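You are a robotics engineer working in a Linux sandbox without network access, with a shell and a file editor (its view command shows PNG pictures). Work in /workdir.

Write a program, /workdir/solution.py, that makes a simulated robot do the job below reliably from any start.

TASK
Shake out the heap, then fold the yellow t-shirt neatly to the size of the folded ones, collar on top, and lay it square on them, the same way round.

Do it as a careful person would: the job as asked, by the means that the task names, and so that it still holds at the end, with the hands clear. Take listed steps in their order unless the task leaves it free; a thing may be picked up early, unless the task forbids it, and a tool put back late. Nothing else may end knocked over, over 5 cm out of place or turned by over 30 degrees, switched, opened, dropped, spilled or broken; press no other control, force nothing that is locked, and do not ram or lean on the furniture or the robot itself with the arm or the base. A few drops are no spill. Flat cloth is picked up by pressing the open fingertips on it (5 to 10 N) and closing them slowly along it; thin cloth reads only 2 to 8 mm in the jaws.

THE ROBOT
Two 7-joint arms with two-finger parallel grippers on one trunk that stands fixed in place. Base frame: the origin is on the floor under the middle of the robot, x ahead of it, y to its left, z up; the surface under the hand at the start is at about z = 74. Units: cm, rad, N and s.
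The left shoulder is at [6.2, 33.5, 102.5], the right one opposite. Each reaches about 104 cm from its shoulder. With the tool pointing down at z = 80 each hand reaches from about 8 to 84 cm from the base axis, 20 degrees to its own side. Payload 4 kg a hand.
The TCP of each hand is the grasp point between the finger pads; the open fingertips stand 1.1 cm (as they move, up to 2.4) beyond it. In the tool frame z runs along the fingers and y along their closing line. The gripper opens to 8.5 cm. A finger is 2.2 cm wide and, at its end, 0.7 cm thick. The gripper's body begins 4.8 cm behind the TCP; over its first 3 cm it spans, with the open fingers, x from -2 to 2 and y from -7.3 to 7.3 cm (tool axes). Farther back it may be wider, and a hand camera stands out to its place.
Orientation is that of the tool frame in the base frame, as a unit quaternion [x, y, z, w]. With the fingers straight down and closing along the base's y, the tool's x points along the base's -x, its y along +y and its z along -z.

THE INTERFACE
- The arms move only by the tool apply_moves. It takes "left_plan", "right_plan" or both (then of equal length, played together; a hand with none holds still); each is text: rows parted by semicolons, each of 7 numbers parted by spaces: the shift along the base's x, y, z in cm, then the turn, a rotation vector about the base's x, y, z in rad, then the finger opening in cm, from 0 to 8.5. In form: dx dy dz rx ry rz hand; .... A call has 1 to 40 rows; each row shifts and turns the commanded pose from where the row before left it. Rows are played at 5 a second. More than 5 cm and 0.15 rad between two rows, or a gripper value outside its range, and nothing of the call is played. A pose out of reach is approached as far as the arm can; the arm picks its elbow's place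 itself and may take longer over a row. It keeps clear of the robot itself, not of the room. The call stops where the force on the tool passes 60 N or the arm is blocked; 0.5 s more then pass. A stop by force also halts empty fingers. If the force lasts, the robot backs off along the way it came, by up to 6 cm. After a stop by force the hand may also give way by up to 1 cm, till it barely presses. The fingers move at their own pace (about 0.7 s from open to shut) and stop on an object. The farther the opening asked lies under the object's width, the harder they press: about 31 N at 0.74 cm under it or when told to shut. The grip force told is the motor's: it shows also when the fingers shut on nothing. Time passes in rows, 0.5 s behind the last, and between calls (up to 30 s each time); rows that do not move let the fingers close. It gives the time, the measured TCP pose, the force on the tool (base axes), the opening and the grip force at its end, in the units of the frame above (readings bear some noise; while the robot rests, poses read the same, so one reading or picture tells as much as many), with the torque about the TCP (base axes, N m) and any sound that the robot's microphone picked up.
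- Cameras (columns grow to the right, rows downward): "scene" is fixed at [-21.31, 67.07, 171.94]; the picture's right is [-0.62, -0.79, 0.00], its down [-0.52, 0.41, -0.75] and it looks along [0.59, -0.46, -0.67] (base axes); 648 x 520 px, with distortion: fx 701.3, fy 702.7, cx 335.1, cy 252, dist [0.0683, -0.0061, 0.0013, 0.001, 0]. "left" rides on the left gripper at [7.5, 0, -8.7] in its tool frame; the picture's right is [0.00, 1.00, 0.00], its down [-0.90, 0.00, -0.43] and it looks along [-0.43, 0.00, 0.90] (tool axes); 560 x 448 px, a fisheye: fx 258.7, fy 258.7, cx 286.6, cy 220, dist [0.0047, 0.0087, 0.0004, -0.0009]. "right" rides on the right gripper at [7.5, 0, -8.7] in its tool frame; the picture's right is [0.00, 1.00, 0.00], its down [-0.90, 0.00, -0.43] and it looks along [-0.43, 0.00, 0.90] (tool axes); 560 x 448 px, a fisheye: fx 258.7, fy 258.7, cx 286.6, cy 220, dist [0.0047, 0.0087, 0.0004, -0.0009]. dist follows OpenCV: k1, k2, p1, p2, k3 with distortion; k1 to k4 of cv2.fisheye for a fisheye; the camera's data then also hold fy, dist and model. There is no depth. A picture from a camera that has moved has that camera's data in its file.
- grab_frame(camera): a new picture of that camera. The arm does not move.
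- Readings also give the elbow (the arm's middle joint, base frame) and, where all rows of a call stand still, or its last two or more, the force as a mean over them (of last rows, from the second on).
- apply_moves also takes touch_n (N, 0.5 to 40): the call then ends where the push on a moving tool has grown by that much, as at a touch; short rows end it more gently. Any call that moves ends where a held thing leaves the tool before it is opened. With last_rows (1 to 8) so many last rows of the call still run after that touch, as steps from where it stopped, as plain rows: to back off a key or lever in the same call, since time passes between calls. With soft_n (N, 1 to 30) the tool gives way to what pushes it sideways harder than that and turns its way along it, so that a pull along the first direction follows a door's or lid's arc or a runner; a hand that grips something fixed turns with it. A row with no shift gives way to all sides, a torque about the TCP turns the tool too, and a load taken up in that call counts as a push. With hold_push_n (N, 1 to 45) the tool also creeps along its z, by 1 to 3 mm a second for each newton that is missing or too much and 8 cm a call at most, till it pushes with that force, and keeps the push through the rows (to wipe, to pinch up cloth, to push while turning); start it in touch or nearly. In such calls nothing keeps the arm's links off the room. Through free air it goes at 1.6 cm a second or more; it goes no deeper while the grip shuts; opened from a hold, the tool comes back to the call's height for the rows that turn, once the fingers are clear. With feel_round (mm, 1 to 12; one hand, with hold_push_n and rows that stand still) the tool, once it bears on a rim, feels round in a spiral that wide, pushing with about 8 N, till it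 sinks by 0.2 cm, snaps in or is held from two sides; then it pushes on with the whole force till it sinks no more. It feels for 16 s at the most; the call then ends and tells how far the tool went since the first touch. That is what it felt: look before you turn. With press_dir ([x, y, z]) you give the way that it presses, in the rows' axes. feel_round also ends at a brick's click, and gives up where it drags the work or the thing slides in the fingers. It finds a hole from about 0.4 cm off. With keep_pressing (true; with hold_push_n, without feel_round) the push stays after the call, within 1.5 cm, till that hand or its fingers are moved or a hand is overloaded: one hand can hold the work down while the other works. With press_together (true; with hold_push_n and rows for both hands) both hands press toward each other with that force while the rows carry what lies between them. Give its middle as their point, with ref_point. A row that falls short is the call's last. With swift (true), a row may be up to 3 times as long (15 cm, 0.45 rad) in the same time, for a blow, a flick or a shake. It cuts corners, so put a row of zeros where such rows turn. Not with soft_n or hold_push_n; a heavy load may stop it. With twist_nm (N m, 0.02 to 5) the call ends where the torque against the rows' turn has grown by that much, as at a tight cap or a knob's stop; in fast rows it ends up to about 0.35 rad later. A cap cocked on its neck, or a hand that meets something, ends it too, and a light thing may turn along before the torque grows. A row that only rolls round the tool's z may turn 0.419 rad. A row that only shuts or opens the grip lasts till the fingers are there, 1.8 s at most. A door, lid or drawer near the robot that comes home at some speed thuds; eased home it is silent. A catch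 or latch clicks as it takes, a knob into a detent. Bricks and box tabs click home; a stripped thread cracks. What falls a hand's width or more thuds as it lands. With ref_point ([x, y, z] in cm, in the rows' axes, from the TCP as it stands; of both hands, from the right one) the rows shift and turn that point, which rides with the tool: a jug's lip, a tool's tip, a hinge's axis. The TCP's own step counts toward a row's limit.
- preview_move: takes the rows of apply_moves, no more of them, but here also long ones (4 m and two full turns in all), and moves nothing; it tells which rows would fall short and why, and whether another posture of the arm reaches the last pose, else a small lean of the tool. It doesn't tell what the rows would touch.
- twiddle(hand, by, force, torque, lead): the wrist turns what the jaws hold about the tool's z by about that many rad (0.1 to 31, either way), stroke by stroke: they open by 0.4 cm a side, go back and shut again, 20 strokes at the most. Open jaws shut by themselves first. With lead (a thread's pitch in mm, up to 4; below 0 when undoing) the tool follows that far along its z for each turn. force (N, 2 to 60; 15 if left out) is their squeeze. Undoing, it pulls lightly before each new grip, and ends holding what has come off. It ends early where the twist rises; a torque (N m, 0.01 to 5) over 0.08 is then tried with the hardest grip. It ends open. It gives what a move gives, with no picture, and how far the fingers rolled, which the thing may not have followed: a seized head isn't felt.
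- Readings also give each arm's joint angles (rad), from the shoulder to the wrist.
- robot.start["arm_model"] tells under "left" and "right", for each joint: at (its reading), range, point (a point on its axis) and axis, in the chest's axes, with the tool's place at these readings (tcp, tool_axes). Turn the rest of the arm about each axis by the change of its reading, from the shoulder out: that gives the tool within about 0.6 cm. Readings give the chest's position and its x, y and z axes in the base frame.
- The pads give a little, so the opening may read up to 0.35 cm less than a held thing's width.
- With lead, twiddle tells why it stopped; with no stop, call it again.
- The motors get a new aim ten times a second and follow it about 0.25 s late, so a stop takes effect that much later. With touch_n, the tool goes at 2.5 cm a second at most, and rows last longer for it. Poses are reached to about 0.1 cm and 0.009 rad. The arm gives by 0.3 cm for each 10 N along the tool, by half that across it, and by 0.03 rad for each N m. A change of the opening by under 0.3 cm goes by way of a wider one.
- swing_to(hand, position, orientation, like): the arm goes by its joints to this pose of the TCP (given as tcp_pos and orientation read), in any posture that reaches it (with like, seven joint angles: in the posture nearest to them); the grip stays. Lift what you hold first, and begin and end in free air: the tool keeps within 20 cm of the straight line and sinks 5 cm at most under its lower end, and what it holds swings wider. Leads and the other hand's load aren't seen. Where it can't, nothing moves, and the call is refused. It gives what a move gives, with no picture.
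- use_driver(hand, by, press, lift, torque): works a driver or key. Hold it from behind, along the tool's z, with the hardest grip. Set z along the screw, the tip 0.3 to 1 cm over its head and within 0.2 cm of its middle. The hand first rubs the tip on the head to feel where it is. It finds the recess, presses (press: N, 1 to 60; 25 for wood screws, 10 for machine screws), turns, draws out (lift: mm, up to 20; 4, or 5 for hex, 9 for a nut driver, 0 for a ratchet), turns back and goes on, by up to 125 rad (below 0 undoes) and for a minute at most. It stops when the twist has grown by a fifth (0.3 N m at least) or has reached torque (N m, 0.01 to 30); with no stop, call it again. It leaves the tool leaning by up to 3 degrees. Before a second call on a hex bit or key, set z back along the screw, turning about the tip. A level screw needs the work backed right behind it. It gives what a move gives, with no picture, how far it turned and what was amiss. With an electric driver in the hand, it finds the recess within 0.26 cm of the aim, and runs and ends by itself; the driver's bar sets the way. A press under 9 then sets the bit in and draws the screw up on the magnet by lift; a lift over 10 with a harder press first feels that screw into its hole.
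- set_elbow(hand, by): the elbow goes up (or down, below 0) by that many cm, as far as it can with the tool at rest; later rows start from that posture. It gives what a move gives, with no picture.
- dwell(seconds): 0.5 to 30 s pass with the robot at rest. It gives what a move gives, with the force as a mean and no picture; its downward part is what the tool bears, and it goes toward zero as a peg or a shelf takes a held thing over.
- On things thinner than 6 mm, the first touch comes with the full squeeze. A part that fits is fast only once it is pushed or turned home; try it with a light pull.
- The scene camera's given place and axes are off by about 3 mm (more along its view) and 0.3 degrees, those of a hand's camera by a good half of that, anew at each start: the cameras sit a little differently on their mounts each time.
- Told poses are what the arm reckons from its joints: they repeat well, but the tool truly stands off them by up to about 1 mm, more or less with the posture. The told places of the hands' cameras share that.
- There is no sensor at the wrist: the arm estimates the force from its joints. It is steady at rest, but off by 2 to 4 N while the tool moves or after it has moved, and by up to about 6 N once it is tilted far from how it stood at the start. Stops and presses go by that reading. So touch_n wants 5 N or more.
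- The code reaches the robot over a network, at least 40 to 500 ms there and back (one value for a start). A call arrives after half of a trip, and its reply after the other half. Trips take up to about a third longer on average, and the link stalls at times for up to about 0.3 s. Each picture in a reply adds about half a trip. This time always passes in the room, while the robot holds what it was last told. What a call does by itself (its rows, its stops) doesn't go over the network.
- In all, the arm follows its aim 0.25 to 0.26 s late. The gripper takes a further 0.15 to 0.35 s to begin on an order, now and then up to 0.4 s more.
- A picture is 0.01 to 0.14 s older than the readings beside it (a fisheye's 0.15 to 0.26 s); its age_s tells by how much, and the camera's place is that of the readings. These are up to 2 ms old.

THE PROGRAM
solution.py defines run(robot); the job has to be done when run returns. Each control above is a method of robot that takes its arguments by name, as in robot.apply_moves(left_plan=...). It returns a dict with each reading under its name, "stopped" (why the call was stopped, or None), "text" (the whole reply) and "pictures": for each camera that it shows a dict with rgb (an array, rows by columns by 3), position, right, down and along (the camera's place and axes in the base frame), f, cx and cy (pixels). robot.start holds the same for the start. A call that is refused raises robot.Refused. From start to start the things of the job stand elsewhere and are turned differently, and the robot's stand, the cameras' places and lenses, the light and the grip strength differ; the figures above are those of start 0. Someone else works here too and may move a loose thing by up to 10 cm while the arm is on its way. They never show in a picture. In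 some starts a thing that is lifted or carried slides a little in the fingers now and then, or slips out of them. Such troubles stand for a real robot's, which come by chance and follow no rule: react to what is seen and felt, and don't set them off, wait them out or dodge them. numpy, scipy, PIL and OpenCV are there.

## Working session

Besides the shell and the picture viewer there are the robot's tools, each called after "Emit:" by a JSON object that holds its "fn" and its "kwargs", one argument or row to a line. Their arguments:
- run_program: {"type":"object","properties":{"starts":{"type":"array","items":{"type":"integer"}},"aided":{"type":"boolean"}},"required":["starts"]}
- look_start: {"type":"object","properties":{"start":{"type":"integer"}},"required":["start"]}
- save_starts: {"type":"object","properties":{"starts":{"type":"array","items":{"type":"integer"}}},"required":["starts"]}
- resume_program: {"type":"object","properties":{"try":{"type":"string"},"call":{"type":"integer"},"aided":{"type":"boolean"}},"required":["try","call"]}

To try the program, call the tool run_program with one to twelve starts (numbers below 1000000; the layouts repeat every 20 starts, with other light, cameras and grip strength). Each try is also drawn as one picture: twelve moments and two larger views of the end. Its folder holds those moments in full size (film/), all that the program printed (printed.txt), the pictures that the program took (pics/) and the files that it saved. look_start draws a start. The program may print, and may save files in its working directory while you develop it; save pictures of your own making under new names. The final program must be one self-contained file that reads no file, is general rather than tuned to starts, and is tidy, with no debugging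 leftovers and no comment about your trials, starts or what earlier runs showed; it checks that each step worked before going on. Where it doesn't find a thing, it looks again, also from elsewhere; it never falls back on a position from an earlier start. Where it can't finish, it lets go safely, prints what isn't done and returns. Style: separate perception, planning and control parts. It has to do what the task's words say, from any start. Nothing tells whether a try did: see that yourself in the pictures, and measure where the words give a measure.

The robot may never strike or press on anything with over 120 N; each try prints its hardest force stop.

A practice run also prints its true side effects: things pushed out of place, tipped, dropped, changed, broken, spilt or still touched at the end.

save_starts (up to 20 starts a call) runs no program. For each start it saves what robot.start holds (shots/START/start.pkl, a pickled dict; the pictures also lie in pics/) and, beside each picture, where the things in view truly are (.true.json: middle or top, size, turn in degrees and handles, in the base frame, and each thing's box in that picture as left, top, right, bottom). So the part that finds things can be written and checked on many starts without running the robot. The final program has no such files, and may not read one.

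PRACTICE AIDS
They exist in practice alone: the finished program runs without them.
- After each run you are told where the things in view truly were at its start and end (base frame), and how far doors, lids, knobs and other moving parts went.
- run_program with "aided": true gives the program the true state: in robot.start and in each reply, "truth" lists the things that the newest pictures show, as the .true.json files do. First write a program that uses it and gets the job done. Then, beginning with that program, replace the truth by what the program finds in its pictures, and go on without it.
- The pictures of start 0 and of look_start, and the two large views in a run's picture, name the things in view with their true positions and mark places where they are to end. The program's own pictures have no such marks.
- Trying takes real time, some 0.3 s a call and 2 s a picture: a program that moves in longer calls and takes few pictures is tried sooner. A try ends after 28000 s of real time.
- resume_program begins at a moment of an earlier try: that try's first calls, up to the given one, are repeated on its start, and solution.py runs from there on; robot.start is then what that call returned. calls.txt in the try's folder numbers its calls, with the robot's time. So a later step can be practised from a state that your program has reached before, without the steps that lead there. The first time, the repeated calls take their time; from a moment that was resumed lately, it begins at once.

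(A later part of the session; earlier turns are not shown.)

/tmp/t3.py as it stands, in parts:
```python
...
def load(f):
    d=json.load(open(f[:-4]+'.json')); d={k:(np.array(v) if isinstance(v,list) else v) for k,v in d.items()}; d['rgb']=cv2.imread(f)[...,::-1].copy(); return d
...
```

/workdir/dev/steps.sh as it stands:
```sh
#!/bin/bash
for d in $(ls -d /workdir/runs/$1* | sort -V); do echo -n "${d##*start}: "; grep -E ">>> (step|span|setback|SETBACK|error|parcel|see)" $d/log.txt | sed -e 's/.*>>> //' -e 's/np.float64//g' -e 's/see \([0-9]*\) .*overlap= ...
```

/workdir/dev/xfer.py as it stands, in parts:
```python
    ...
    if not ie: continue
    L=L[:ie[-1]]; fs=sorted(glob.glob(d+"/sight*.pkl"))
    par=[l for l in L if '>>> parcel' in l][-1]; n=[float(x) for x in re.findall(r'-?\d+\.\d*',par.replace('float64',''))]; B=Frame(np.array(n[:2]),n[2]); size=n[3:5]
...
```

Emit:
{"fn": "run_program", "kwargs": {
  "starts": [322,324,325,326,327,328,330,331,332,335,337,338]
}}

```text
start 322: the program ran to its end; ended at 538 s after 228 calls; force stops 0; side effects: none; picture: runs/038_start322/film.png
truly, at the start (base frame, cm): yellow t-shirt middle [45.1, 14.6, 77.4], its own corners (two of the hem, then the upper outer ends) [[54.8, 17.8, 74.3], [45.6, 18.1, 74.1], [38.3, 21.8, 74.4], [48.6, 5.1, 74.1]], the middle of its top edge [35.7, 10.6, 75.1], 23% lying open; folded pink t-shirt middle [45.8, -26.7, 77.0], turned -59.0 degrees; folded blue t-shirt middle [45.9, -26.0, 75.0], turned -62.0 degrees
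truly, at the end (base frame, cm): yellow t-shirt middle [45.8, -27.4, 79.2], its own corners (two of the hem, then the upper outer ends) [[47.7, -18.9, 78.8], [54.3, -30.5, 78.2], [55.2, -25.6, 78.4], [47.1, -26.8, 78.8]], the middle of its top edge [55.9, -21.6, 76.9], 32% lying open; folded pink t-shirt middle [45.8, -26.7, 77.0], turned -59.0 degrees; folded blue t-shirt middle [45.9, -26.0, 75.0], turned -62.0 degrees
The shirt lies folded on the pile.

start 324: the program ran to its end; ended at 185 s after 96 calls; force stops 0; side effects: none; picture: runs/038_start324/film.png
truly, at the start (base frame, cm): yellow t-shirt middle [44.2, 14.8, 77.1], its own corners (two of the hem, then the upper outer ends) [[50.1, 15.0, 74.2], [49.3, 10.1, 74.1], [45.1, 5.3, 74.1], [41.7, 17.1, 74.1]], the middle of its top edge [46.0, 10.8, 77.6], 20% lying open; folded pink t-shirt middle [45.8, -22.8, 77.0], turned -81.0 degrees; folded blue t-shirt middle [46.3, -21.8, 75.0], turned -84.0 degrees
truly, at the end (base frame, cm): yellow t-shirt middle [45.3, -22.8, 79.2], its own corners (two of the hem, then the upper outer ends) [[52.7, -17.1, 78.9], [55.1, -26.9, 79.4], [47.2, -26.2, 79.0], [48.2, -20.7, 78.7]], the middle of its top edge [55.3, -20.9, 78.2], 28% lying open; folded pink t-shirt middle [45.8, -22.8, 77.0], turned -81.0 degrees; folded blue t-shirt middle [46.3, -21.8, 75.0], turned -84.0 degrees
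The shirt lies folded on the pile.

start 325: the program ran to its end; ended at 278 s after 133 calls; force stops 0; side effects: none; picture: runs/038_start325/film.png
truly, at the start (base frame, cm): yellow t-shirt middle [45.2, 14.6, 77.4], its own corners (two of the hem, then the upper outer ends) [[54.8, 17.7, 74.3], [45.6, 18.1, 74.1], [38.3, 21.8, 74.4], [48.6, 5.1, 74.1]], the middle of its top edge [35.7, 10.6, 75.1], 23% lying open; folded pink t-shirt middle [45.2, -25.6, 77.0], turned -113.0 degrees; folded blue t-shirt middle [45.5, -25.4, 75.0], turned -116.0 degrees
truly, at the end (base frame, cm): yellow t-shirt middle [44.8, -25.4, 79.2], its own corners (two of the hem, then the upper outer ends) [[54.4, -25.3, 78.9], [51.2, -35.8, 78.6], [47.6, -27.1, 79.8], [47.6, -22.1, 79.2]], the middle of its top edge [53.3, -29.8, 78.4], 29% lying open; folded pink t-shirt middle [45.2, -25.6, 77.0], turned -113.0 degrees; folded blue t-shirt middle [45.5, -25.4, 75.0], turned -116.0 degrees
The shirt lies folded on the pile.

start 326: the program ran to its end; ended at 352 s after 177 calls; force stops 0; side effects: none; picture: runs/038_start326/film.png
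truly, at the start (base frame, cm): yellow t-shirt middle [44.8, 12.4, 77.4], its own corners (two of the hem, then the upper outer ends) [[35.2, 9.3, 74.3], [44.4, 8.9, 74.1], [51.7, 5.2, 74.4], [41.4, 21.9, 74.1]], the middle of its top edge [54.3, 16.4, 75.1], 23% lying open; folded pink t-shirt middle [41.5, -28.7, 77.0], turned -116.0 degrees; folded blue t-shirt middle [41.7, -28.5, 75.0], turned -118.0 degrees
truly, at the end (base frame, cm): yellow t-shirt middle [41.1, -28.8, 79.2], its own corners (two of the hem, then the upper outer ends) [[51.4, -26.6, 78.7], [44.5, -36.8, 78.2], [42.5, -33.4, 78.8], [46.4, -24.9, 79.5]], the middle of its top edge [50.2, -33.6, 78.2], 30% lying open; folded pink t-shirt middle [41.5, -28.7, 77.0], turned -116.0 degrees; folded blue t-shirt middle [41.7, -28.5, 75.0], turned -118.0 degrees
The shirt lies folded on the pile.

start 327: the program ran to its end; ended at 219 s after 96 calls; force stops 0; side effects: none; picture: runs/038_start327/film.png
truly, at the start (base frame, cm): yellow t-shirt middle [44.2, 14.8, 77.1], its own corners (two of the hem, then the upper outer ends) [[50.1, 15.0, 74.2], [49.3, 10.1, 74.1], [45.1, 5.3, 74.1], [41.7, 17.1, 74.1]], the middle of its top edge [46.0, 10.8, 77.6], 20% lying open; folded pink t-shirt middle [43.3, -29.5, 77.0], turned -69.0 degrees; folded blue t-shirt middle [43.6, -28.4, 75.0], turned -72.0 degrees
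truly, at the end (base frame, cm): yellow t-shirt middle [42.5, -29.7, 79.1], its own corners (two of the hem, then the upper outer ends) [[48.6, -21.6, 78.6], [53.1, -33.2, 78.7], [47.5, -34.0, 79.0], [42.4, -25.4, 78.9]], the middle of its top edge [52.3, -26.1, 78.2], 30% lying open; folded pink t-shirt middle [43.3, -29.5, 77.0], turned -69.0 degrees; folded blue t-shirt middle [43.6, -28.4, 75.0], turned -72.0 degrees
The shirt lies folded on the pile.

start 328: the program ran to its end; ended at 322 s after 149 calls; force stops 0; side effects: none; picture: runs/038_start328/film.png
truly, at the start (base frame, cm): yellow t-shirt middle [45.8, 12.2, 77.1], its own corners (two of the hem, then the upper outer ends) [[39.9, 12.0, 74.2], [40.7, 16.9, 74.1], [44.9, 21.7, 74.1], [48.3, 9.9, 74.1]], the middle of its top edge [44.0, 16.2, 77.6], 20% lying open; folded pink t-shirt middle [44.9, -29.0, 77.0], turned -93.0 degrees; folded blue t-shirt middle [45.4, -28.5, 75.0], turned -95.0 degrees
truly, at the end (base frame, cm): yellow t-shirt middle [44.0, -28.7, 79.1], its own corners (two of the hem, then the upper outer ends) [[52.2, -22.8, 79.1], [53.2, -35.0, 78.2], [49.8, -31.6, 79.5], [44.9, -24.6, 79.0]], the middle of its top edge [54.2, -27.8, 78.3], 30% lying open; folded pink t-shirt middle [44.9, -29.0, 77.0], turned -93.0 degrees; folded blue t-shirt middle [45.4, -28.5, 75.0], turned -95.0 degrees
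The shirt lies folded on the pile.

start 330: the program ran to its end; ended at 287 s after 135 calls; force stops 0; side effects: none; picture: runs/038_start330/film.png
truly, at the start (base frame, cm): yellow t-shirt middle [45.2, 14.6, 77.4], its own corners (two of the hem, then the upper outer ends) [[54.8, 17.7, 74.3], [45.6, 18.1, 74.1], [38.3, 21.8, 74.4], [48.6, 5.1, 74.1]], the middle of its top edge [35.7, 10.6, 75.1], 23% lying open; folded pink t-shirt middle [43.9, -23.6, 77.0], turned -53.0 degrees; folded blue t-shirt middle [43.8, -23.4, 75.0], turned -55.0 degrees
truly, at the end (base frame, cm): yellow t-shirt middle [43.6, -24.8, 79.1], its own corners (two of the hem, then the upper outer ends) [[47.5, -15.5, 78.5], [55.9, -25.0, 77.6], [47.6, -22.6, 79.4], [41.5, -25.3, 79.5]], the middle of its top edge [52.7, -19.7, 78.2], 32% lying open; folded pink t-shirt middle [43.9, -23.6, 77.0], turned -53.0 degrees; folded blue t-shirt middle [43.8, -23.4, 75.0], turned -55.0 degrees
The shirt lies folded on the pile.

start 331: the program ran to its end; ended at 259 s after 125 calls; force stops 0; side effects: none; picture: runs/038_start331/film.png
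truly, at the start (base frame, cm): yellow t-shirt middle [44.2, 14.8, 77.1], its own corners (two of the hem, then the upper outer ends) [[50.1, 15.0, 74.2], [49.3, 10.1, 74.1], [45.1, 5.3, 74.1], [41.7, 17.1, 74.1]], the middle of its top edge [45.9, 10.8, 77.6], 20% lying open; folded pink t-shirt middle [44.4, -25.9, 77.0], turned -72.0 degrees; folded blue t-shirt middle [44.7, -24.9, 75.0], turned -74.0 degrees
truly, at the end (base frame, cm): yellow t-shirt middle [43.6, -25.4, 79.2], its own corners (two of the hem, then the upper outer ends) [[50.0, -17.5, 78.9], [53.7, -28.3, 78.7], [47.5, -26.9, 79.7], [46.6, -21.4, 78.8]], the middle of its top edge [53.1, -21.8, 78.2], 29% lying open; folded pink t-shirt middle [44.4, -25.9, 77.0], turned -72.0 degrees; folded blue t-shirt middle [44.7, -24.9, 75.0], turned -74.0 degrees
The shirt lies folded on the pile.

start 332: the program ran to its end; ended at 267 s after 111 calls; force stops 0; side effects: none; picture: runs/038_start332/film.png
truly, at the start (base frame, cm): yellow t-shirt middle [44.8, 12.4, 77.4], its own corners (two of the hem, then the upper outer ends) [[35.2, 9.3, 74.3], [44.4, 8.9, 74.1], [51.7, 5.2, 74.4], [41.4, 21.9, 74.1]], the middle of its top edge [54.3, 16.4, 75.1], 23% lying open; folded pink t-shirt middle [44.1, -29.1, 77.0], turned -105.0 degrees; folded blue t-shirt middle [44.5, -28.8, 75.0], turned -108.0 degrees
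truly, at the end (base frame, cm): yellow t-shirt middle [43.5, -28.9, 79.1], its own corners (two of the hem, then the upper outer ends) [[53.3, -25.2, 78.9], [51.2, -39.9, 78.7], [44.7, -26.4, 78.5], [49.0, -26.8, 78.9]], the middle of its top edge [52.6, -32.8, 78.4], 30% lying open; folded pink t-shirt middle [44.1, -29.1, 77.0], turned -105.0 degrees; folded blue t-shirt middle [44.5, -28.8, 75.0], turned -108.0 degrees
The shirt lies folded on the pile.

start 335: the program ran to its end; ended at 293 s after 124 calls; force stops 0; side effects: none; picture: runs/038_start335/film.png
truly, at the start (base frame, cm): yellow t-shirt middle [45.8, 12.2, 77.1], its own corners (two of the hem, then the upper outer ends) [[39.9, 12.0, 74.2], [40.7, 16.9, 74.1], [44.9, 21.7, 74.1], [48.3, 9.9, 74.1]], the middle of its top edge [44.0, 16.2, 77.6], 20% lying open; folded pink t-shirt middle [40.5, -24.7, 77.0], turned -120.0 degrees; folded blue t-shirt middle [40.7, -24.3, 75.0], turned -123.0 degrees
truly, at the end (base frame, cm): yellow t-shirt middle [40.1, -24.9, 79.1], its own corners (two of the hem, then the upper outer ends) [[50.7, -24.3, 78.9], [44.3, -35.5, 78.5], [40.8, -27.6, 78.6], [46.7, -22.7, 79.1]], the middle of its top edge [48.8, -30.4, 78.1], 30% lying open; folded pink t-shirt middle [40.5, -24.7, 77.0], turned -120.0 degrees; folded blue t-shirt middle [40.7, -24.3, 75.0], turned -123.0 degrees
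The shirt lies folded on the pile.

start 337: the program ran to its end; ended at 263 s after 137 calls; force stops 0; side effects: none; picture: runs/038_start337/film.png
truly, at the start (base frame, cm): yellow t-shirt middle [45.2, 14.6, 77.4], its own corners (two of the hem, then the upper outer ends) [[54.8, 17.7, 74.3], [45.6, 18.1, 74.1], [38.3, 21.8, 74.4], [48.6, 5.1, 74.1]], the middle of its top edge [35.7, 10.6, 75.1], 23% lying open; folded pink t-shirt middle [46.2, -21.9, 77.0], turned -63.0 degrees; folded blue t-shirt middle [46.3, -21.1, 75.0], turned -65.0 degrees
truly, at the end (base frame, cm): yellow t-shirt middle [45.5, -22.5, 79.1], its own corners (two of the hem, then the upper outer ends) [[51.4, -14.7, 78.9], [57.9, -24.5, 78.8], [50.1, -19.4, 78.8], [43.8, -18.2, 79.0]], the middle of its top edge [55.0, -18.9, 78.7], 30% lying open; folded pink t-shirt middle [46.2, -21.9, 77.0], turned -63.0 degrees; folded blue t-shirt middle [46.3, -21.1, 75.0], turned -65.0 degrees
The shirt lies folded on the pile.

start 338: the program ran to its end; ended at 212 s after 113 calls; force stops 0; side effects: none; picture: runs/038_start338/film.png
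truly, at the start (base frame, cm): yellow t-shirt middle [44.2, 14.8, 77.1], its own corners (two of the hem, then the upper outer ends) [[50.1, 15.0, 74.2], [49.3, 10.1, 74.1], [45.1, 5.3, 74.1], [41.7, 17.1, 74.1]], the middle of its top edge [46.0, 10.8, 77.6], 20% lying open; folded pink t-shirt middle [46.2, -22.0, 77.0], turned -71.0 degrees; folded blue t-shirt middle [46.4, -21.0, 75.0], turned -73.0 degrees
truly, at the end (base frame, cm): yellow t-shirt middle [44.5, -21.7, 79.2], its own corners (two of the hem, then the upper outer ends) [[50.5, -14.4, 78.6], [54.7, -23.9, 78.7], [47.8, -24.3, 79.0], [46.6, -18.2, 78.7]], the middle of its top edge [54.2, -18.5, 78.4], 28% lying open; folded pink t-shirt middle [46.2, -22.0, 77.0], turned -71.0 degrees; folded blue t-shirt middle [46.4, -21.0, 75.0], turned -73.0 degrees
The shirt lies folded on the pile.
```

```bash
cd /workdir; bash dev/steps.sh 038; python3 dev/ends.py 038
```

```text
322: [270 0.24 598T] ONE [572 0.51 342T] TWO 44 [740 0.61 231F] TWO 43 [862 0.73 105F] HEM [1145 0.95 0T] FLIP [1031 0.87 16F] HEM [1132 0.96 0F] [18.5, 38.6]j1.0 [19.3, 19.7]j0.5 error 3.12 SETBACK the shirt does not lie square on the pile [368 0.32 506T] ONE [326 0.29 554F] TWO 27 [396 0.35 492F] TWO 33 [1060 0.89 2F] [17.4, 37.2]j0.4 [18.2, 18.9]j0.3 error 2.08 error 2.22 
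324: [240 0.21 632F] ONE [418 0.37 466F] TWO 40 [895 0.67 189F] HEM [1133 0.95 0F] [16.1, 38.9]j0.3 [16.7, 19.2]j0.2 error 1.61 error 1.58 
325: [272 0.24 606T] ONE [534 0.47 378T] TWO 44 [717 0.61 241F] TWO 42 [841 0.69 144F] HEM [1128 0.96 0T] FLIP [1054 0.86 15F] HEM [1148 0.94 0F] [17. , 38.7]j0.6 [17.5, 19.7]j0.3 error 0.97 error 0.97 
326: [269 0.24 616T] ONE [425 0.38 458F] TWO 37 [622 0.55 310F] TWO 39 [631 0.57 279F] ONE [510 0.45 400F] TWO 43 [668 0.60 281F] TWO 30 [1068 0.84 2T] FLIP [884 0.78 64F] TWO 29 [943 0.81 32F] HEM [1033 0.91 0F] [17.1, 37. ]j1.0 [17.6, 18.2]j0.5 error 1.43 error 1.58 
327: [242 0.21 634F] ONE [455 0.40 433F] TWO 42 [981 0.65 180F] HEM [1130 0.96 0F] [16.5, 38.8]j0.3 [16.9, 19. ]j0.3 error 1.25 error 1.81 
328: [232 0.20 642F] ONE [356 0.31 523F] TWO 36 [581 0.52 316F] TWO 35 [860 0.70 154F] TWO 40 [830 0.64 199F] HEM [1114 0.95 0T] FLIP [1058 0.90 10F] HEM [1097 0.94 0F] [17.7, 37.9]j0.8 [18.2, 19.4]j0.3 error 1.46 error 1.46 
330: [272 0.24 602T] ONE [594 0.53 315T] TWO 43 [713 0.60 236F] TWO 44 [888 0.68 172F] HEM [1147 0.94 0T] FLIP [1014 0.84 17F] HEM [1129 0.94 0F] [17.7, 38.9]j0.3 [18. , 19.6]j0.4 error 2.29 error 2.33 
331: [241 0.21 634F] ONE [399 0.35 488F] TWO 37 [617 0.55 316F] TWO 31 [1117 0.88 0T] TWO 43 [866 0.66 185F] HEM [1139 0.95 0F] [16.2, 38.8]j0.4 [16.4, 19. ]j0.4 error 1.30 error 1.54 
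332: [266 0.23 607T] ONE [644 0.57 286T] TWO 45 [875 0.67 165T] TWO 44 [839 0.65 191F] HEM [1146 0.93 0F] [16.7, 38.1]j0.9 [17.6, 20.3]j0.3 error 1.98 error 1.94 
335: [233 0.20 641F] ONE [333 0.29 564F] TWO 33 [606 0.55 302F] TWO 38 [826 0.70 161T] TWO 40 [834 0.65 202F] HEM [1139 0.96 0F] [17.2, 38.6]j0.3 [17.5, 19.4]j0.2 error 1.67 error 1.59 
337: [271 0.24 603T] ONE [605 0.54 299T] TWO 42 [694 0.59 261F] TWO 43 [838 0.71 112F] HEM [1153 0.95 0T] FLIP [1038 0.87 9F] HEM [1125 0.95 0F] [17.2, 38.2]j0.7 [17.7, 19.5]j0.4 error 2.13 error 2.28 
338: [243 0.21 635F] ONE [436 0.39 449F] TWO 42 [981 0.66 177F] HEM [1156 0.95 0F] [16.1, 38.4]j0.4 [16.4, 19.3]j0.1 setback thin [16.8, 18.7]j0.5 setback thin [16.8, 18.7]j0.7 error 0.88 error 1.38 
038_start322 c 31.0 lo [ -8.8 -11.9] hi [10.3 10.2] ext [19.2 22.2] box [17.8 21.2] [ 0.5 -0.7] -2 top 80.1
038_start324 c 9.0 lo [ -9.2 -11.3] hi [ 8.9 10.2] ext [18.1 21.6] box [16.4 19.9] [0.1 0. ] 3 top 80.4
038_start325 c -23.0 lo [ -8.3 -10.4] hi [10. 10.] ext [18.3 20.4] box [16.9 19.2] [0.3 0.1] 0 top 80.1
038_start326 c -26.0 lo [ -8.8 -11. ] hi [10.1 10.1] ext [19.  21.2] box [17.4 19.8] [ 0.6 -0.1] -4 top 80.3
038_start327 c 21.0 lo [ -9.3 -10.9] hi [ 9.7 10.6] ext [18.9 21.5] box [17.3 20.2] [-0.2  0.3] -2 top 80.3
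038_start328 c -3.0 lo [ -9.8 -10.4] hi [ 9.8 10.7] ext [19.6 21. ] box [18.8 19.5] [0.1 0.3] 4 top 79.9
038_start330 c 37.0 lo [ -8.8 -10.3] hi [11.3 10. ] ext [20.2 20.3] box [19.1 19.3] [1.3 0.1] 0 top 79.9
038_start331 c 18.0 lo [-10.3 -10.7] hi [ 8.9 10.4] ext [19.2 21.1] box [17.  19.7] [-0.8  0.3] 4 top 80.1
038_start332 c -15.0 lo [ -9.7 -10.4] hi [10.   9.9] ext [19.7 20.4] box [17.8 19. ] [0.2 0. ] 4 top 79.9
038_start335 c -30.0 lo [ -8.7 -11.4] hi [10.2  9.6] ext [18.9 21. ] box [17.7 19.4] [ 0.5 -0.5] -3 top 80.2
038_start337 c 27.0 lo [ -9.1 -10.2] hi [11.  10.2] ext [20.1 20.4] box [18.6 19.4] [0.5 0.2] -2 top 79.9
038_start338 c 19.0 lo [-10.   -9.8] hi [ 8.  11.4] ext [18.  21.2] box [16.7 19.8] [-1.1  1.1] 4 top 80.5
```

View /tmp/a.png

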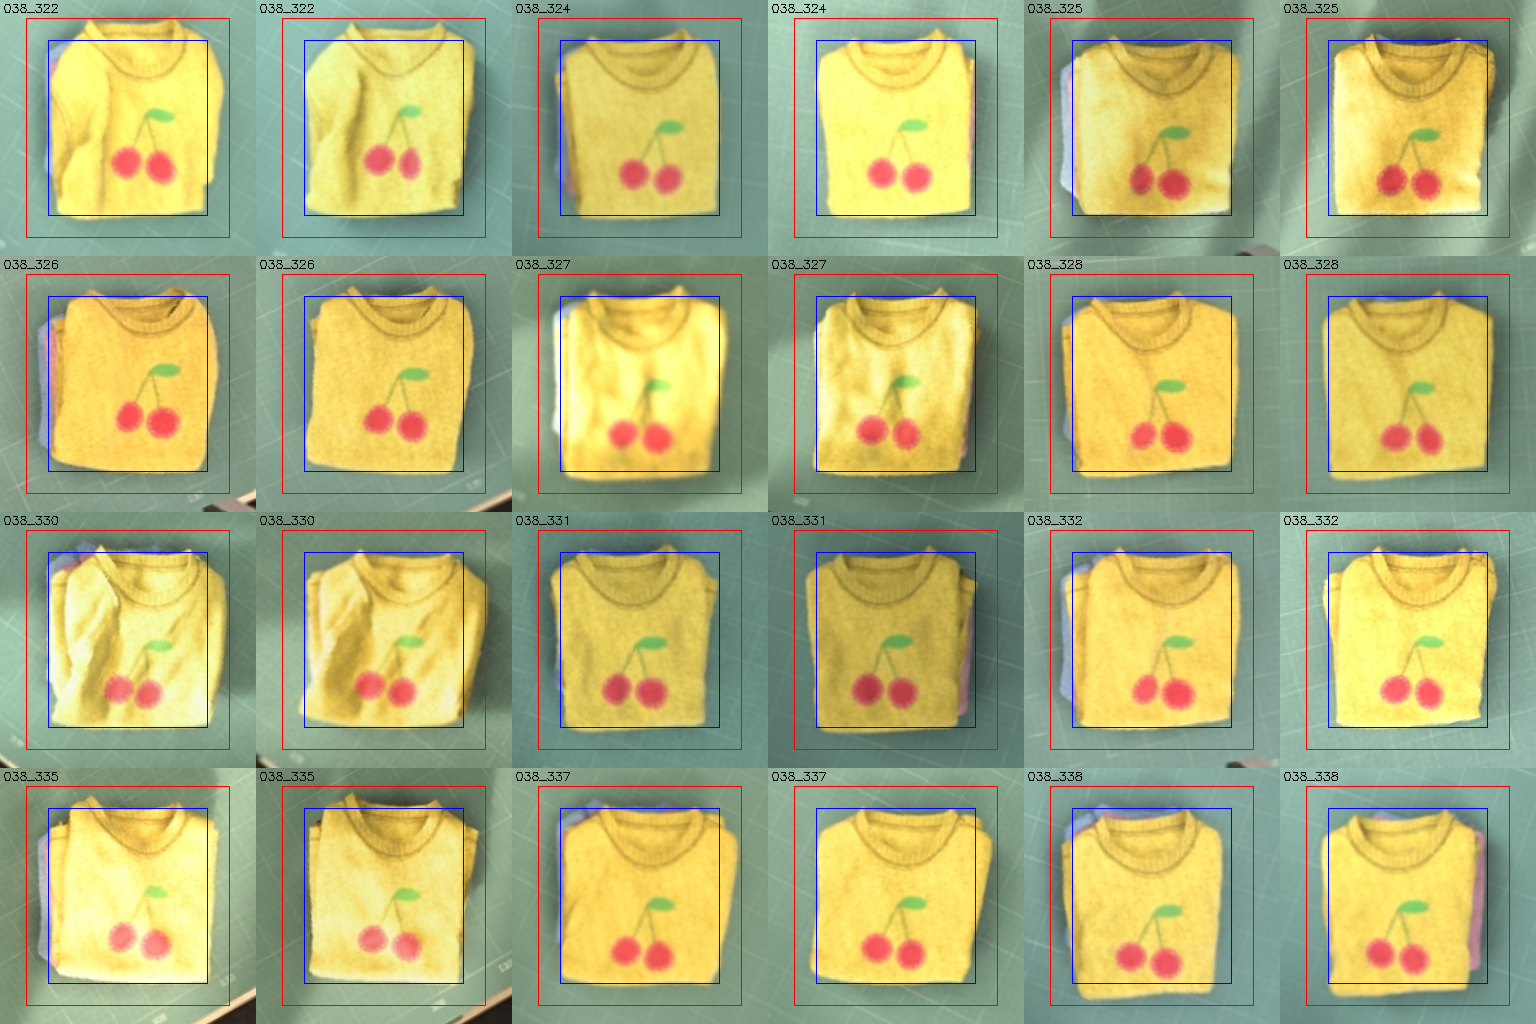

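```bash
cd /workdir; sed -i 's/L=L\[:ie\[-1\]\]/L=L[:ie[-1]]/' dev/xfer.py; python3 dev/xfer.py 038; cat dev/relief.py; python3 dev/relief.py 038
```

```text
322 turn 125 L 18.9 grip [ 7.6 -2.3] [-6.4 -2.5] o 0.73>0.65 0.57>0.49 end [-7.   4.3] [7.  5.9] ln 22 -4 edge [10.1  9.6] col [-11.8 -11.9] ang 0
324 turn 100 L 19.2 grip [ 7.  -2.1] [-6.2 -1.9] o 0.80>0.64 0.56>0.48 end [-6.6  5.5] [6.5 5.8] ln 4 -2 edge [10.   9.6] col [-10.3 -11.4] ang 4
325 turn 69 L 19.7 grip [ 6.7 -1.8] [-6.5 -2.1] o 0.68>0.57 0.68>0.60 end [-6.4  5.6] [6.7 5.8] ln 0 0 edge [9.7 9.3] col [-10.5 -10.4] ang 0
326 turn 59 L 18.2 grip [ 6.7 -2. ] [-6.5 -2.6] o 0.68>0.65 0.68>0.65 end [-6.4  5.3] [6.7 5.9] ln 0 5 edge [9.3 9.9] col [-11.  -11.1] ang -4
327 turn 111 L 19.0 grip [ 7.4 -2. ] [-6.3 -2.3] o 0.75>0.65 0.60>0.52 end [-6.7  4.6] [7. 6.] ln 18 -4 edge [10.5 10. ] col [-10.4 -11.2] ang 0
328 turn 84 L 19.4 grip [ 6.8 -2.1] [-6.5 -2.4] o 0.71>0.63 0.71>0.61 end [-6.5  5.6] [6.8 5.9] ln 6 -2 edge [10.3  9.5] col [-10.  -10.1] ang 2
330 turn 121 L 19.6 grip [ 7.6 -1.6] [-6.2 -2.3] o 0.73>0.65 0.73>0.60 end [-6.9  4.1] [7.  6.1] ln 32 -2 edge [9.7 9.8] col [-9.5 -9.7] ang 0
331 turn 107 L 19.0 grip [ 7.2 -2.2] [-6.4 -2. ] o 0.60>0.52 0.56>0.48 end [-6.7  5. ] [6.7 5.7] ln 15 -4 edge [10.2  9.6] col [-10.1 -11. ] ang 4
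332 turn 77 L 20.3 grip [ 6.6 -2. ] [-6.4 -2.3] o 0.70>0.66 0.82>0.66 end [-6.5  5.5] [6.6 5.8] ln 1 -1 edge [9.9 9.2] col [-10.4 -10.4] ang 4
335 turn 59 L 19.4 grip [ 6.8 -2.1] [-6.5 -2.5] o 0.51>0.43 0.59>0.55 end [-6.5  5.5] [6.8 5.9] ln -3 10 edge [9.1 9.6] col [-11.4 -10.7] ang -4
337 turn 115 L 19.5 grip [ 7.3 -2. ] [-6.4 -2.4] o 0.75>0.68 0.68>0.65 end [-6.9  4.3] [6.9 6. ] ln 15 -4 edge [10.   9.9] col [-10.   -9.9] ang -2
338 turn 102 L 18.7 grip [ 7.  -2.3] [-6.2 -2.7] o 0.72>0.61 0.49>0.42 end [-6.5  5.1] [6.6 6.1] ln 20 -3 edge [11.1 10.4] col [ -9.3 -10.1] ang 4
import sys,glob,pickle,re; sys.path.insert(0,'/workdir/dev')
from sol import *
import ends
from scipy.ndimage import median_filter
def relief(P,F,zs,k=6):
    v,u=np.mgrid[-12:12:1/k,-11:11:1/k]; G=F.world(np.dstack([u,v])); S=[]
    for z in zs:
        d=[]
        for p in P:
            g=from_above(p,z,G).astype('f4')[...,1:].sum(-1); h=cv2.GaussianBlur(g,(0,0),0.8)-cv2.GaussianBlur(g,(0,0),3); d.append(h/np.sqrt(cv2.GaussianBlur(h*h,(0,0),5)+1))
        S.append(cv2.GaussianBlur(d[0]*d[1],(0,0),6))
    S=np.array(S); return median_filter(zs[S.argmax(0)],7),S.max(0),u,v
if __name__=='__main__':
  ims=[]
  for d in [d for r in sys.argv[1:] for d in sorted(glob.glob(f'/workdir/runs/{r}*'))]:
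    T=ends.truth(int(d.split('start')[-1])); F=Frame(np.array(T['centre'][:2]),T['yaw']+270)
    P,z=pickle.load(open(sorted(glob.glob(d+'/sight*.pkl'))[-1],'rb'))
    if z<78.1: continue
    h,c,u,v=relief(P,F,np.arange(78,83.5,0.1)); m=(abs(u)<7)&(abs(v)<8)&(c>0.3)
    print(d.split('/')[-1],'seen %.0f%%'%(100*m.sum()/((abs(u)<7)&(abs(v)<8)).sum()),np.percentile(h[m],[5,50,95]).round(1) if m.any() else '', 'sd %.2f'%h[m].std() if m.any() else '')
    im=cv2.applyColorMap(np.clip((h-78.5)/4*255,0,255).astype('u1'),cv2.COLORMAP_JET); im[c<0.3]=0; ims.append(cv2.resize(im,None,fx=1.5,fy=1.5))
  while len(ims)%6 and len(ims)>6: ims.append(ims[0]*0)
  cv2.imwrite('/tmp/b.png',np.vstack([np.hstack(ims[i:i+6]) for i in range(0,len(ims),6)]))
038_start322 seen 97% [79.7 80.4 81.4] sd 0.59
038_start324 seen 99% [80.  80.4 81.1] sd 0.36
038_start325 seen 99% [79.6 80.3 80.9] sd 0.40
038_start326 seen 99% [79.8 80.5 81.3] sd 0.41
038_start327 seen 99% [79.5 80.4 80.8] sd 0.43
038_start328 seen 99% [79.3 80.  80.7] sd 0.42
038_start330 seen 99% [79.5 80.1 81.8] sd 0.63
038_start331 seen 98% [79.7 80.3 80.7] sd 0.37
038_start332 seen 100% [79.5 80.3 80.8] sd 0.40
038_start335 seen 98% [79.5 80.3 80.8] sd 0.41
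038_start337 seen 100% [79.4 80.1 80.6] sd 0.40
038_start338 seen 95% [79.5 80.6 81. ] sd 0.50
```

View /tmp/b.png

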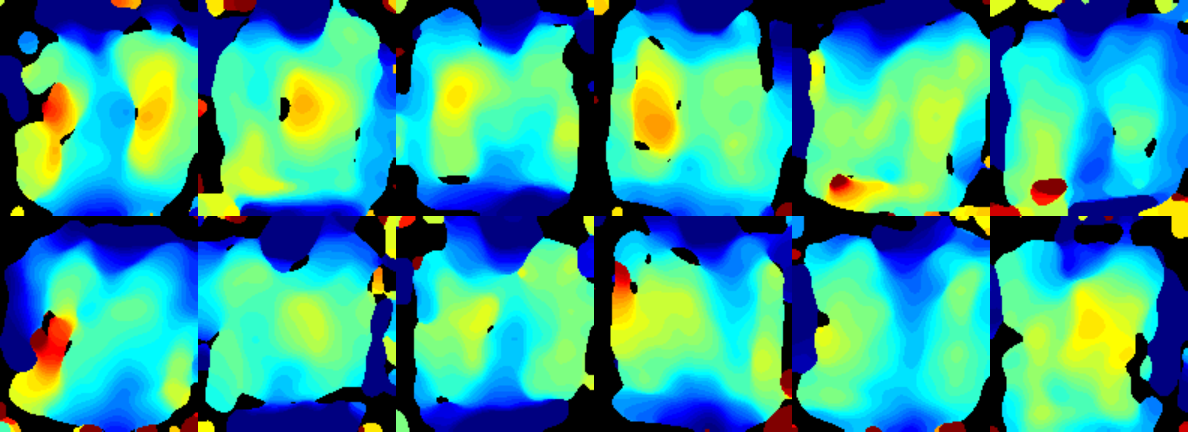

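```bash
cd /workdir; python3 - <<'EOF'
import pickle
s=pickle.load(open('shots/0/start.pkl','rb'))
for h in ('left','right'):
    m=s['arm_model'][h]
    print(h, m.keys() if isinstance(m,dict) else type(m))
    for j in m['joints']: print('  ',j)
EOF
grep -n -E "take_bundle|stack " runs/038_start330/log.txt | cut -c1-330; cat dev/kin.py | head -60
```

```text
left dict_keys(['at', 'range', 'point', 'axis', 'slides', 'tcp', 'tool_axes'])
132:[ 1076] #118 t=239.3 pinch/take_bundle l:[52.3 18.2 86.9] y-200 ln[-13   5] F[-1  1 -1] o4.63 g0 e[ 35  29 133] q0.2,0.8,-0.3,-0.1 r:[38.6 17.  87.1] y-175 ln[20  2] F[-2  0 -1] o4.63 g0 e[ 26 -12 133] q0.8,0.8,-0.6,-1.6 
133:[ 1080] #119 t=240.8 pinch/take_bundle l:[52.3 17.8 74.3] y-200 ln[-13   5] F[-1  2  4] o4.63 g0 e[ 39  27 127] q0.2,0.9,-0.2,-0.1 r:[38.8 17.1 74.6] y-175 ln[20  2] F[2 1 7] o4.68 g1 e[ 27  -7 128] q0.9,0.9,-0.4,-1.8 
134:[ 1089] #120 t=242.4 pinch/take_bundle/stack l:[52.3 17.8 74.2] y-200 ln[-13   5] F[0 1 8] o4.68 g2 e[ 39  27 127] q0.2,0.9,-0.2,-0.1 r:[38.9 17.2 74.5] y-175 ln[20  3] F[1 2 9] o4.73 g2 e[ 27  -7 128] q0.9,0.9,-0.4,-1.8 
135:[ 1109] #121 t=244.5 pinch/take_bundle/stack l:[52.8 18.9 74.5] y-200 ln[-13   5] F[-1  1  8] o0.73 g21 e[ 40  28 127] q0.2,0.9,-0.2,-0.1 r:[39.  18.3 74.9] y-175 ln[20  2] F[1 0 7] o0.73 g18 e[ 27  -6 127] q0.9,0.9,-0.4,-1.8 
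136:[ 1154] #122 t=250.4 stack l:[53.8 -7.4 99.7] y-78 ln[  4 -13] F[ 2 -2  0] o0.65 g18 e[ 26  18 136] q0.7,0.6,0.1,-2.3 r:[ 60.3 -20.1  99.6] y-54 ln[-4 12] F[-2  2  0] o0.6 g12 e[ 39 -46 126] q-0.4,1.0,-1.4,1.5 
137:[ 1185] #123 t=254.1 stack l:[ 36.4 -20.4  81.7] y-78 ln[-21 -25] F[ 0 -1  0] o0.65 g18 e[ 33  14 128] q0.6,0.9,-0.2,-2.2 r:[ 43.1 -32.7  81.7] y-54 ln[-1  4] F[1 2 0] o0.6 g12 e[ 28 -61 125] q-0.9,1.0,-1.4,1.2 
138:[ 1195] #124 t=255.4 let_go/stack l:[ 36.5 -20.4  82. ] y-78 ln[-21 -25] F[0 0 0] o3.51 g0 e[ 33  14 129] q0.6,0.9,-0.2,-2.2 r:[ 43.1 -32.7  81.9] y-54 ln[-1  4] F[0 1 0] o3.48 g0 e[ 28 -61 125] q-0.9,1.0,-1.4,1.2 
139:[ 1204] #125 t=257.1 let_go/stack l:[ 35.2 -21.3  93. ] y-78 ln[-21 -25] F[ 0 -1  0] o3.51 g0 e[ 29  15 133] q0.7,0.8,-0.2,-2.4 r:[ 41.8 -33.6  93. ] y-54 ln[-1  4] F[ 0 -1 -1] o3.48 g0 e[ 22 -60 130] q-1.0,0.9,-1.6,1.4 
140:[ 1206] #126 t=260.2 pictures/check_stack/stack l:[ 45.9  -5.5 110. ] y-180 ln[ 1 -1] F[1 0 0] o8.53 g0 e[ 27  20 137] q0.6,0.6,-0.5,-0.9 r:[ 45.7 -33.6 110. ] y-180 ln[0 0] F[ 0 -1  2] o8.53 g0 e[ 15 -38 143] q-0.5,0.3,-0.6,-0.1 
import numpy as np, pickle
from scipy.spatial.transform import Rotation as Rot
from scipy.optimize import least_squares
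from ctl import down
S=pickle.load(open('/workdir/shots/0/start.pkl','rb'))
CH=np.array(S['chest position'])
def rodr(a,t):
    K=np.array([[0,-a[2],a[1]],[a[2],0,-a[0]],[-a[1],a[0],0]]); return np.eye(3)+np.sin(t)*K+(1-np.cos(t))*K@K
def fk(h,q,full=False):
    m=S['arm_model'][h]; R=np.eye(3); t=np.zeros(3); P=[];A=[]
    for i in range(7):
        a=np.array(m['axis'][i]); a=a/np.linalg.norm(a); p=np.array(m['point'][i])
        P.append(R@p+t+CH);A.append(R@a)
        Ri=rodr(a,q[i]-m['at'][i]); t=t+R@(p-Ri@p); R=R@Ri
    p=R@np.array(m['tcp'])+t+CH; Rt=R@np.array(m['tool_axes']).T
    return (p,Rt,np.array(P),np.array(A)) if full else (p,Rt)
def ik(h,p,r,q0,iters=60):
    lo,hi=np.array(S['arm_model'][h]['range']).T; q=np.array(q0,float); Rd=r.as_matrix()
    for _ in range(iters):
        pp,R,P,A=fk(h,q,True)
        e=np.r_[(np.array(p)-pp)/30,Rot.from_matrix(Rd@R.T).as_rotvec()]
        if np.linalg.norm(e)<1e-3: break
        J=np.vstack([np.cross(A,pp-P).T/30,A.T])
        free=np.ones(7,bool)
        for _ in range(3):
            Jf=J*free; dq=Jf.T@np.linalg.solve(Jf@Jf.T+1e-3*np.eye(6),e)
            bad=((q+dq>hi)&(q>=hi-1e-6))|((q+dq<lo)&(q<=lo+1e-6))
            if not (bad&free).any(): break
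            free&=~bad
        dq*=min(1,0.2/max(abs(dq).max(),1e-9)); q=np.clip(q+dq,lo,hi)
    return q,np.linalg.norm(e[:3])*30,np.linalg.norm(e[3:])
if __name__=='__main__':
    print(fk('left',[1.136,0.571,1.56,0.979,-0.654,2.051,-3.065]))
    for h in ['left','right']:
      for pitch in [0,-30,-60]:
        print(h,'pitch',pitch,' max z; cols y=',list(range(-30,71,20)))
        for x in [25,35,45,55,65,75]:
            row=[]
            for y in range(-30,71,20):
                q=S['arm_model'][h]['at']; best=0
                for z in range(76,165,4):
                    q,ep,er=ik(h,[x,y,z],down(0,pitch),q)
                    if ep<.3 and er<.02: best=z
                    elif best: break
                row.append(best)
            print(x,row)Traceback (most recent call last):
  File "<stdin>", line 6, in <module>
KeyError: 'joints'
```

```bash
cd /workdir; python3 dev/relief.py 030; python3 dev/ends.py 030 >/dev/null; python3 - <<'EOF'
import cv2,numpy as np
a=cv2.imread('/tmp/a.png'); b=cv2.imread('/tmp/b.png')
b=cv2.resize(b,(a.shape[1],int(b.shape[0]*a.shape[1]/b.shape[1])))
cv2.imwrite('/tmp/c.png',cv2.resize(np.vstack([a,b]),None,fx=0.8,fy=0.8,interpolation=cv2.INTER_AREA))
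EOF
```

```text
030_start300 seen 100% [79.9 80.6 81.2] sd 0.49
030_start301 seen 99% [80.2 81.  81.4] sd 0.37
030_start303 seen 72% [81.2 81.9 82.7] sd 0.84
030_start309 seen 99% [79.6 80.9 81.8] sd 0.65
030_start310 seen 95% [79.4 81.5 82. ] sd 0.79
030_start313 seen 98% [80.3 81.1 81.7] sd 0.43
030_start314 seen 100% [79.9 80.8 81.5] sd 0.50
030_start315 seen 98% [80.4 81.3 81.7] sd 0.39
030_start316 seen 100% [79.7 80.8 81.4] sd 0.50
030_start317 seen 99% [80.  81.  81.7] sd 0.55
030_start318 seen 98% [79.2 80.9 81.7] sd 0.68
030_start319 seen 99% [80.3 81.  81.6] sd 0.42
```

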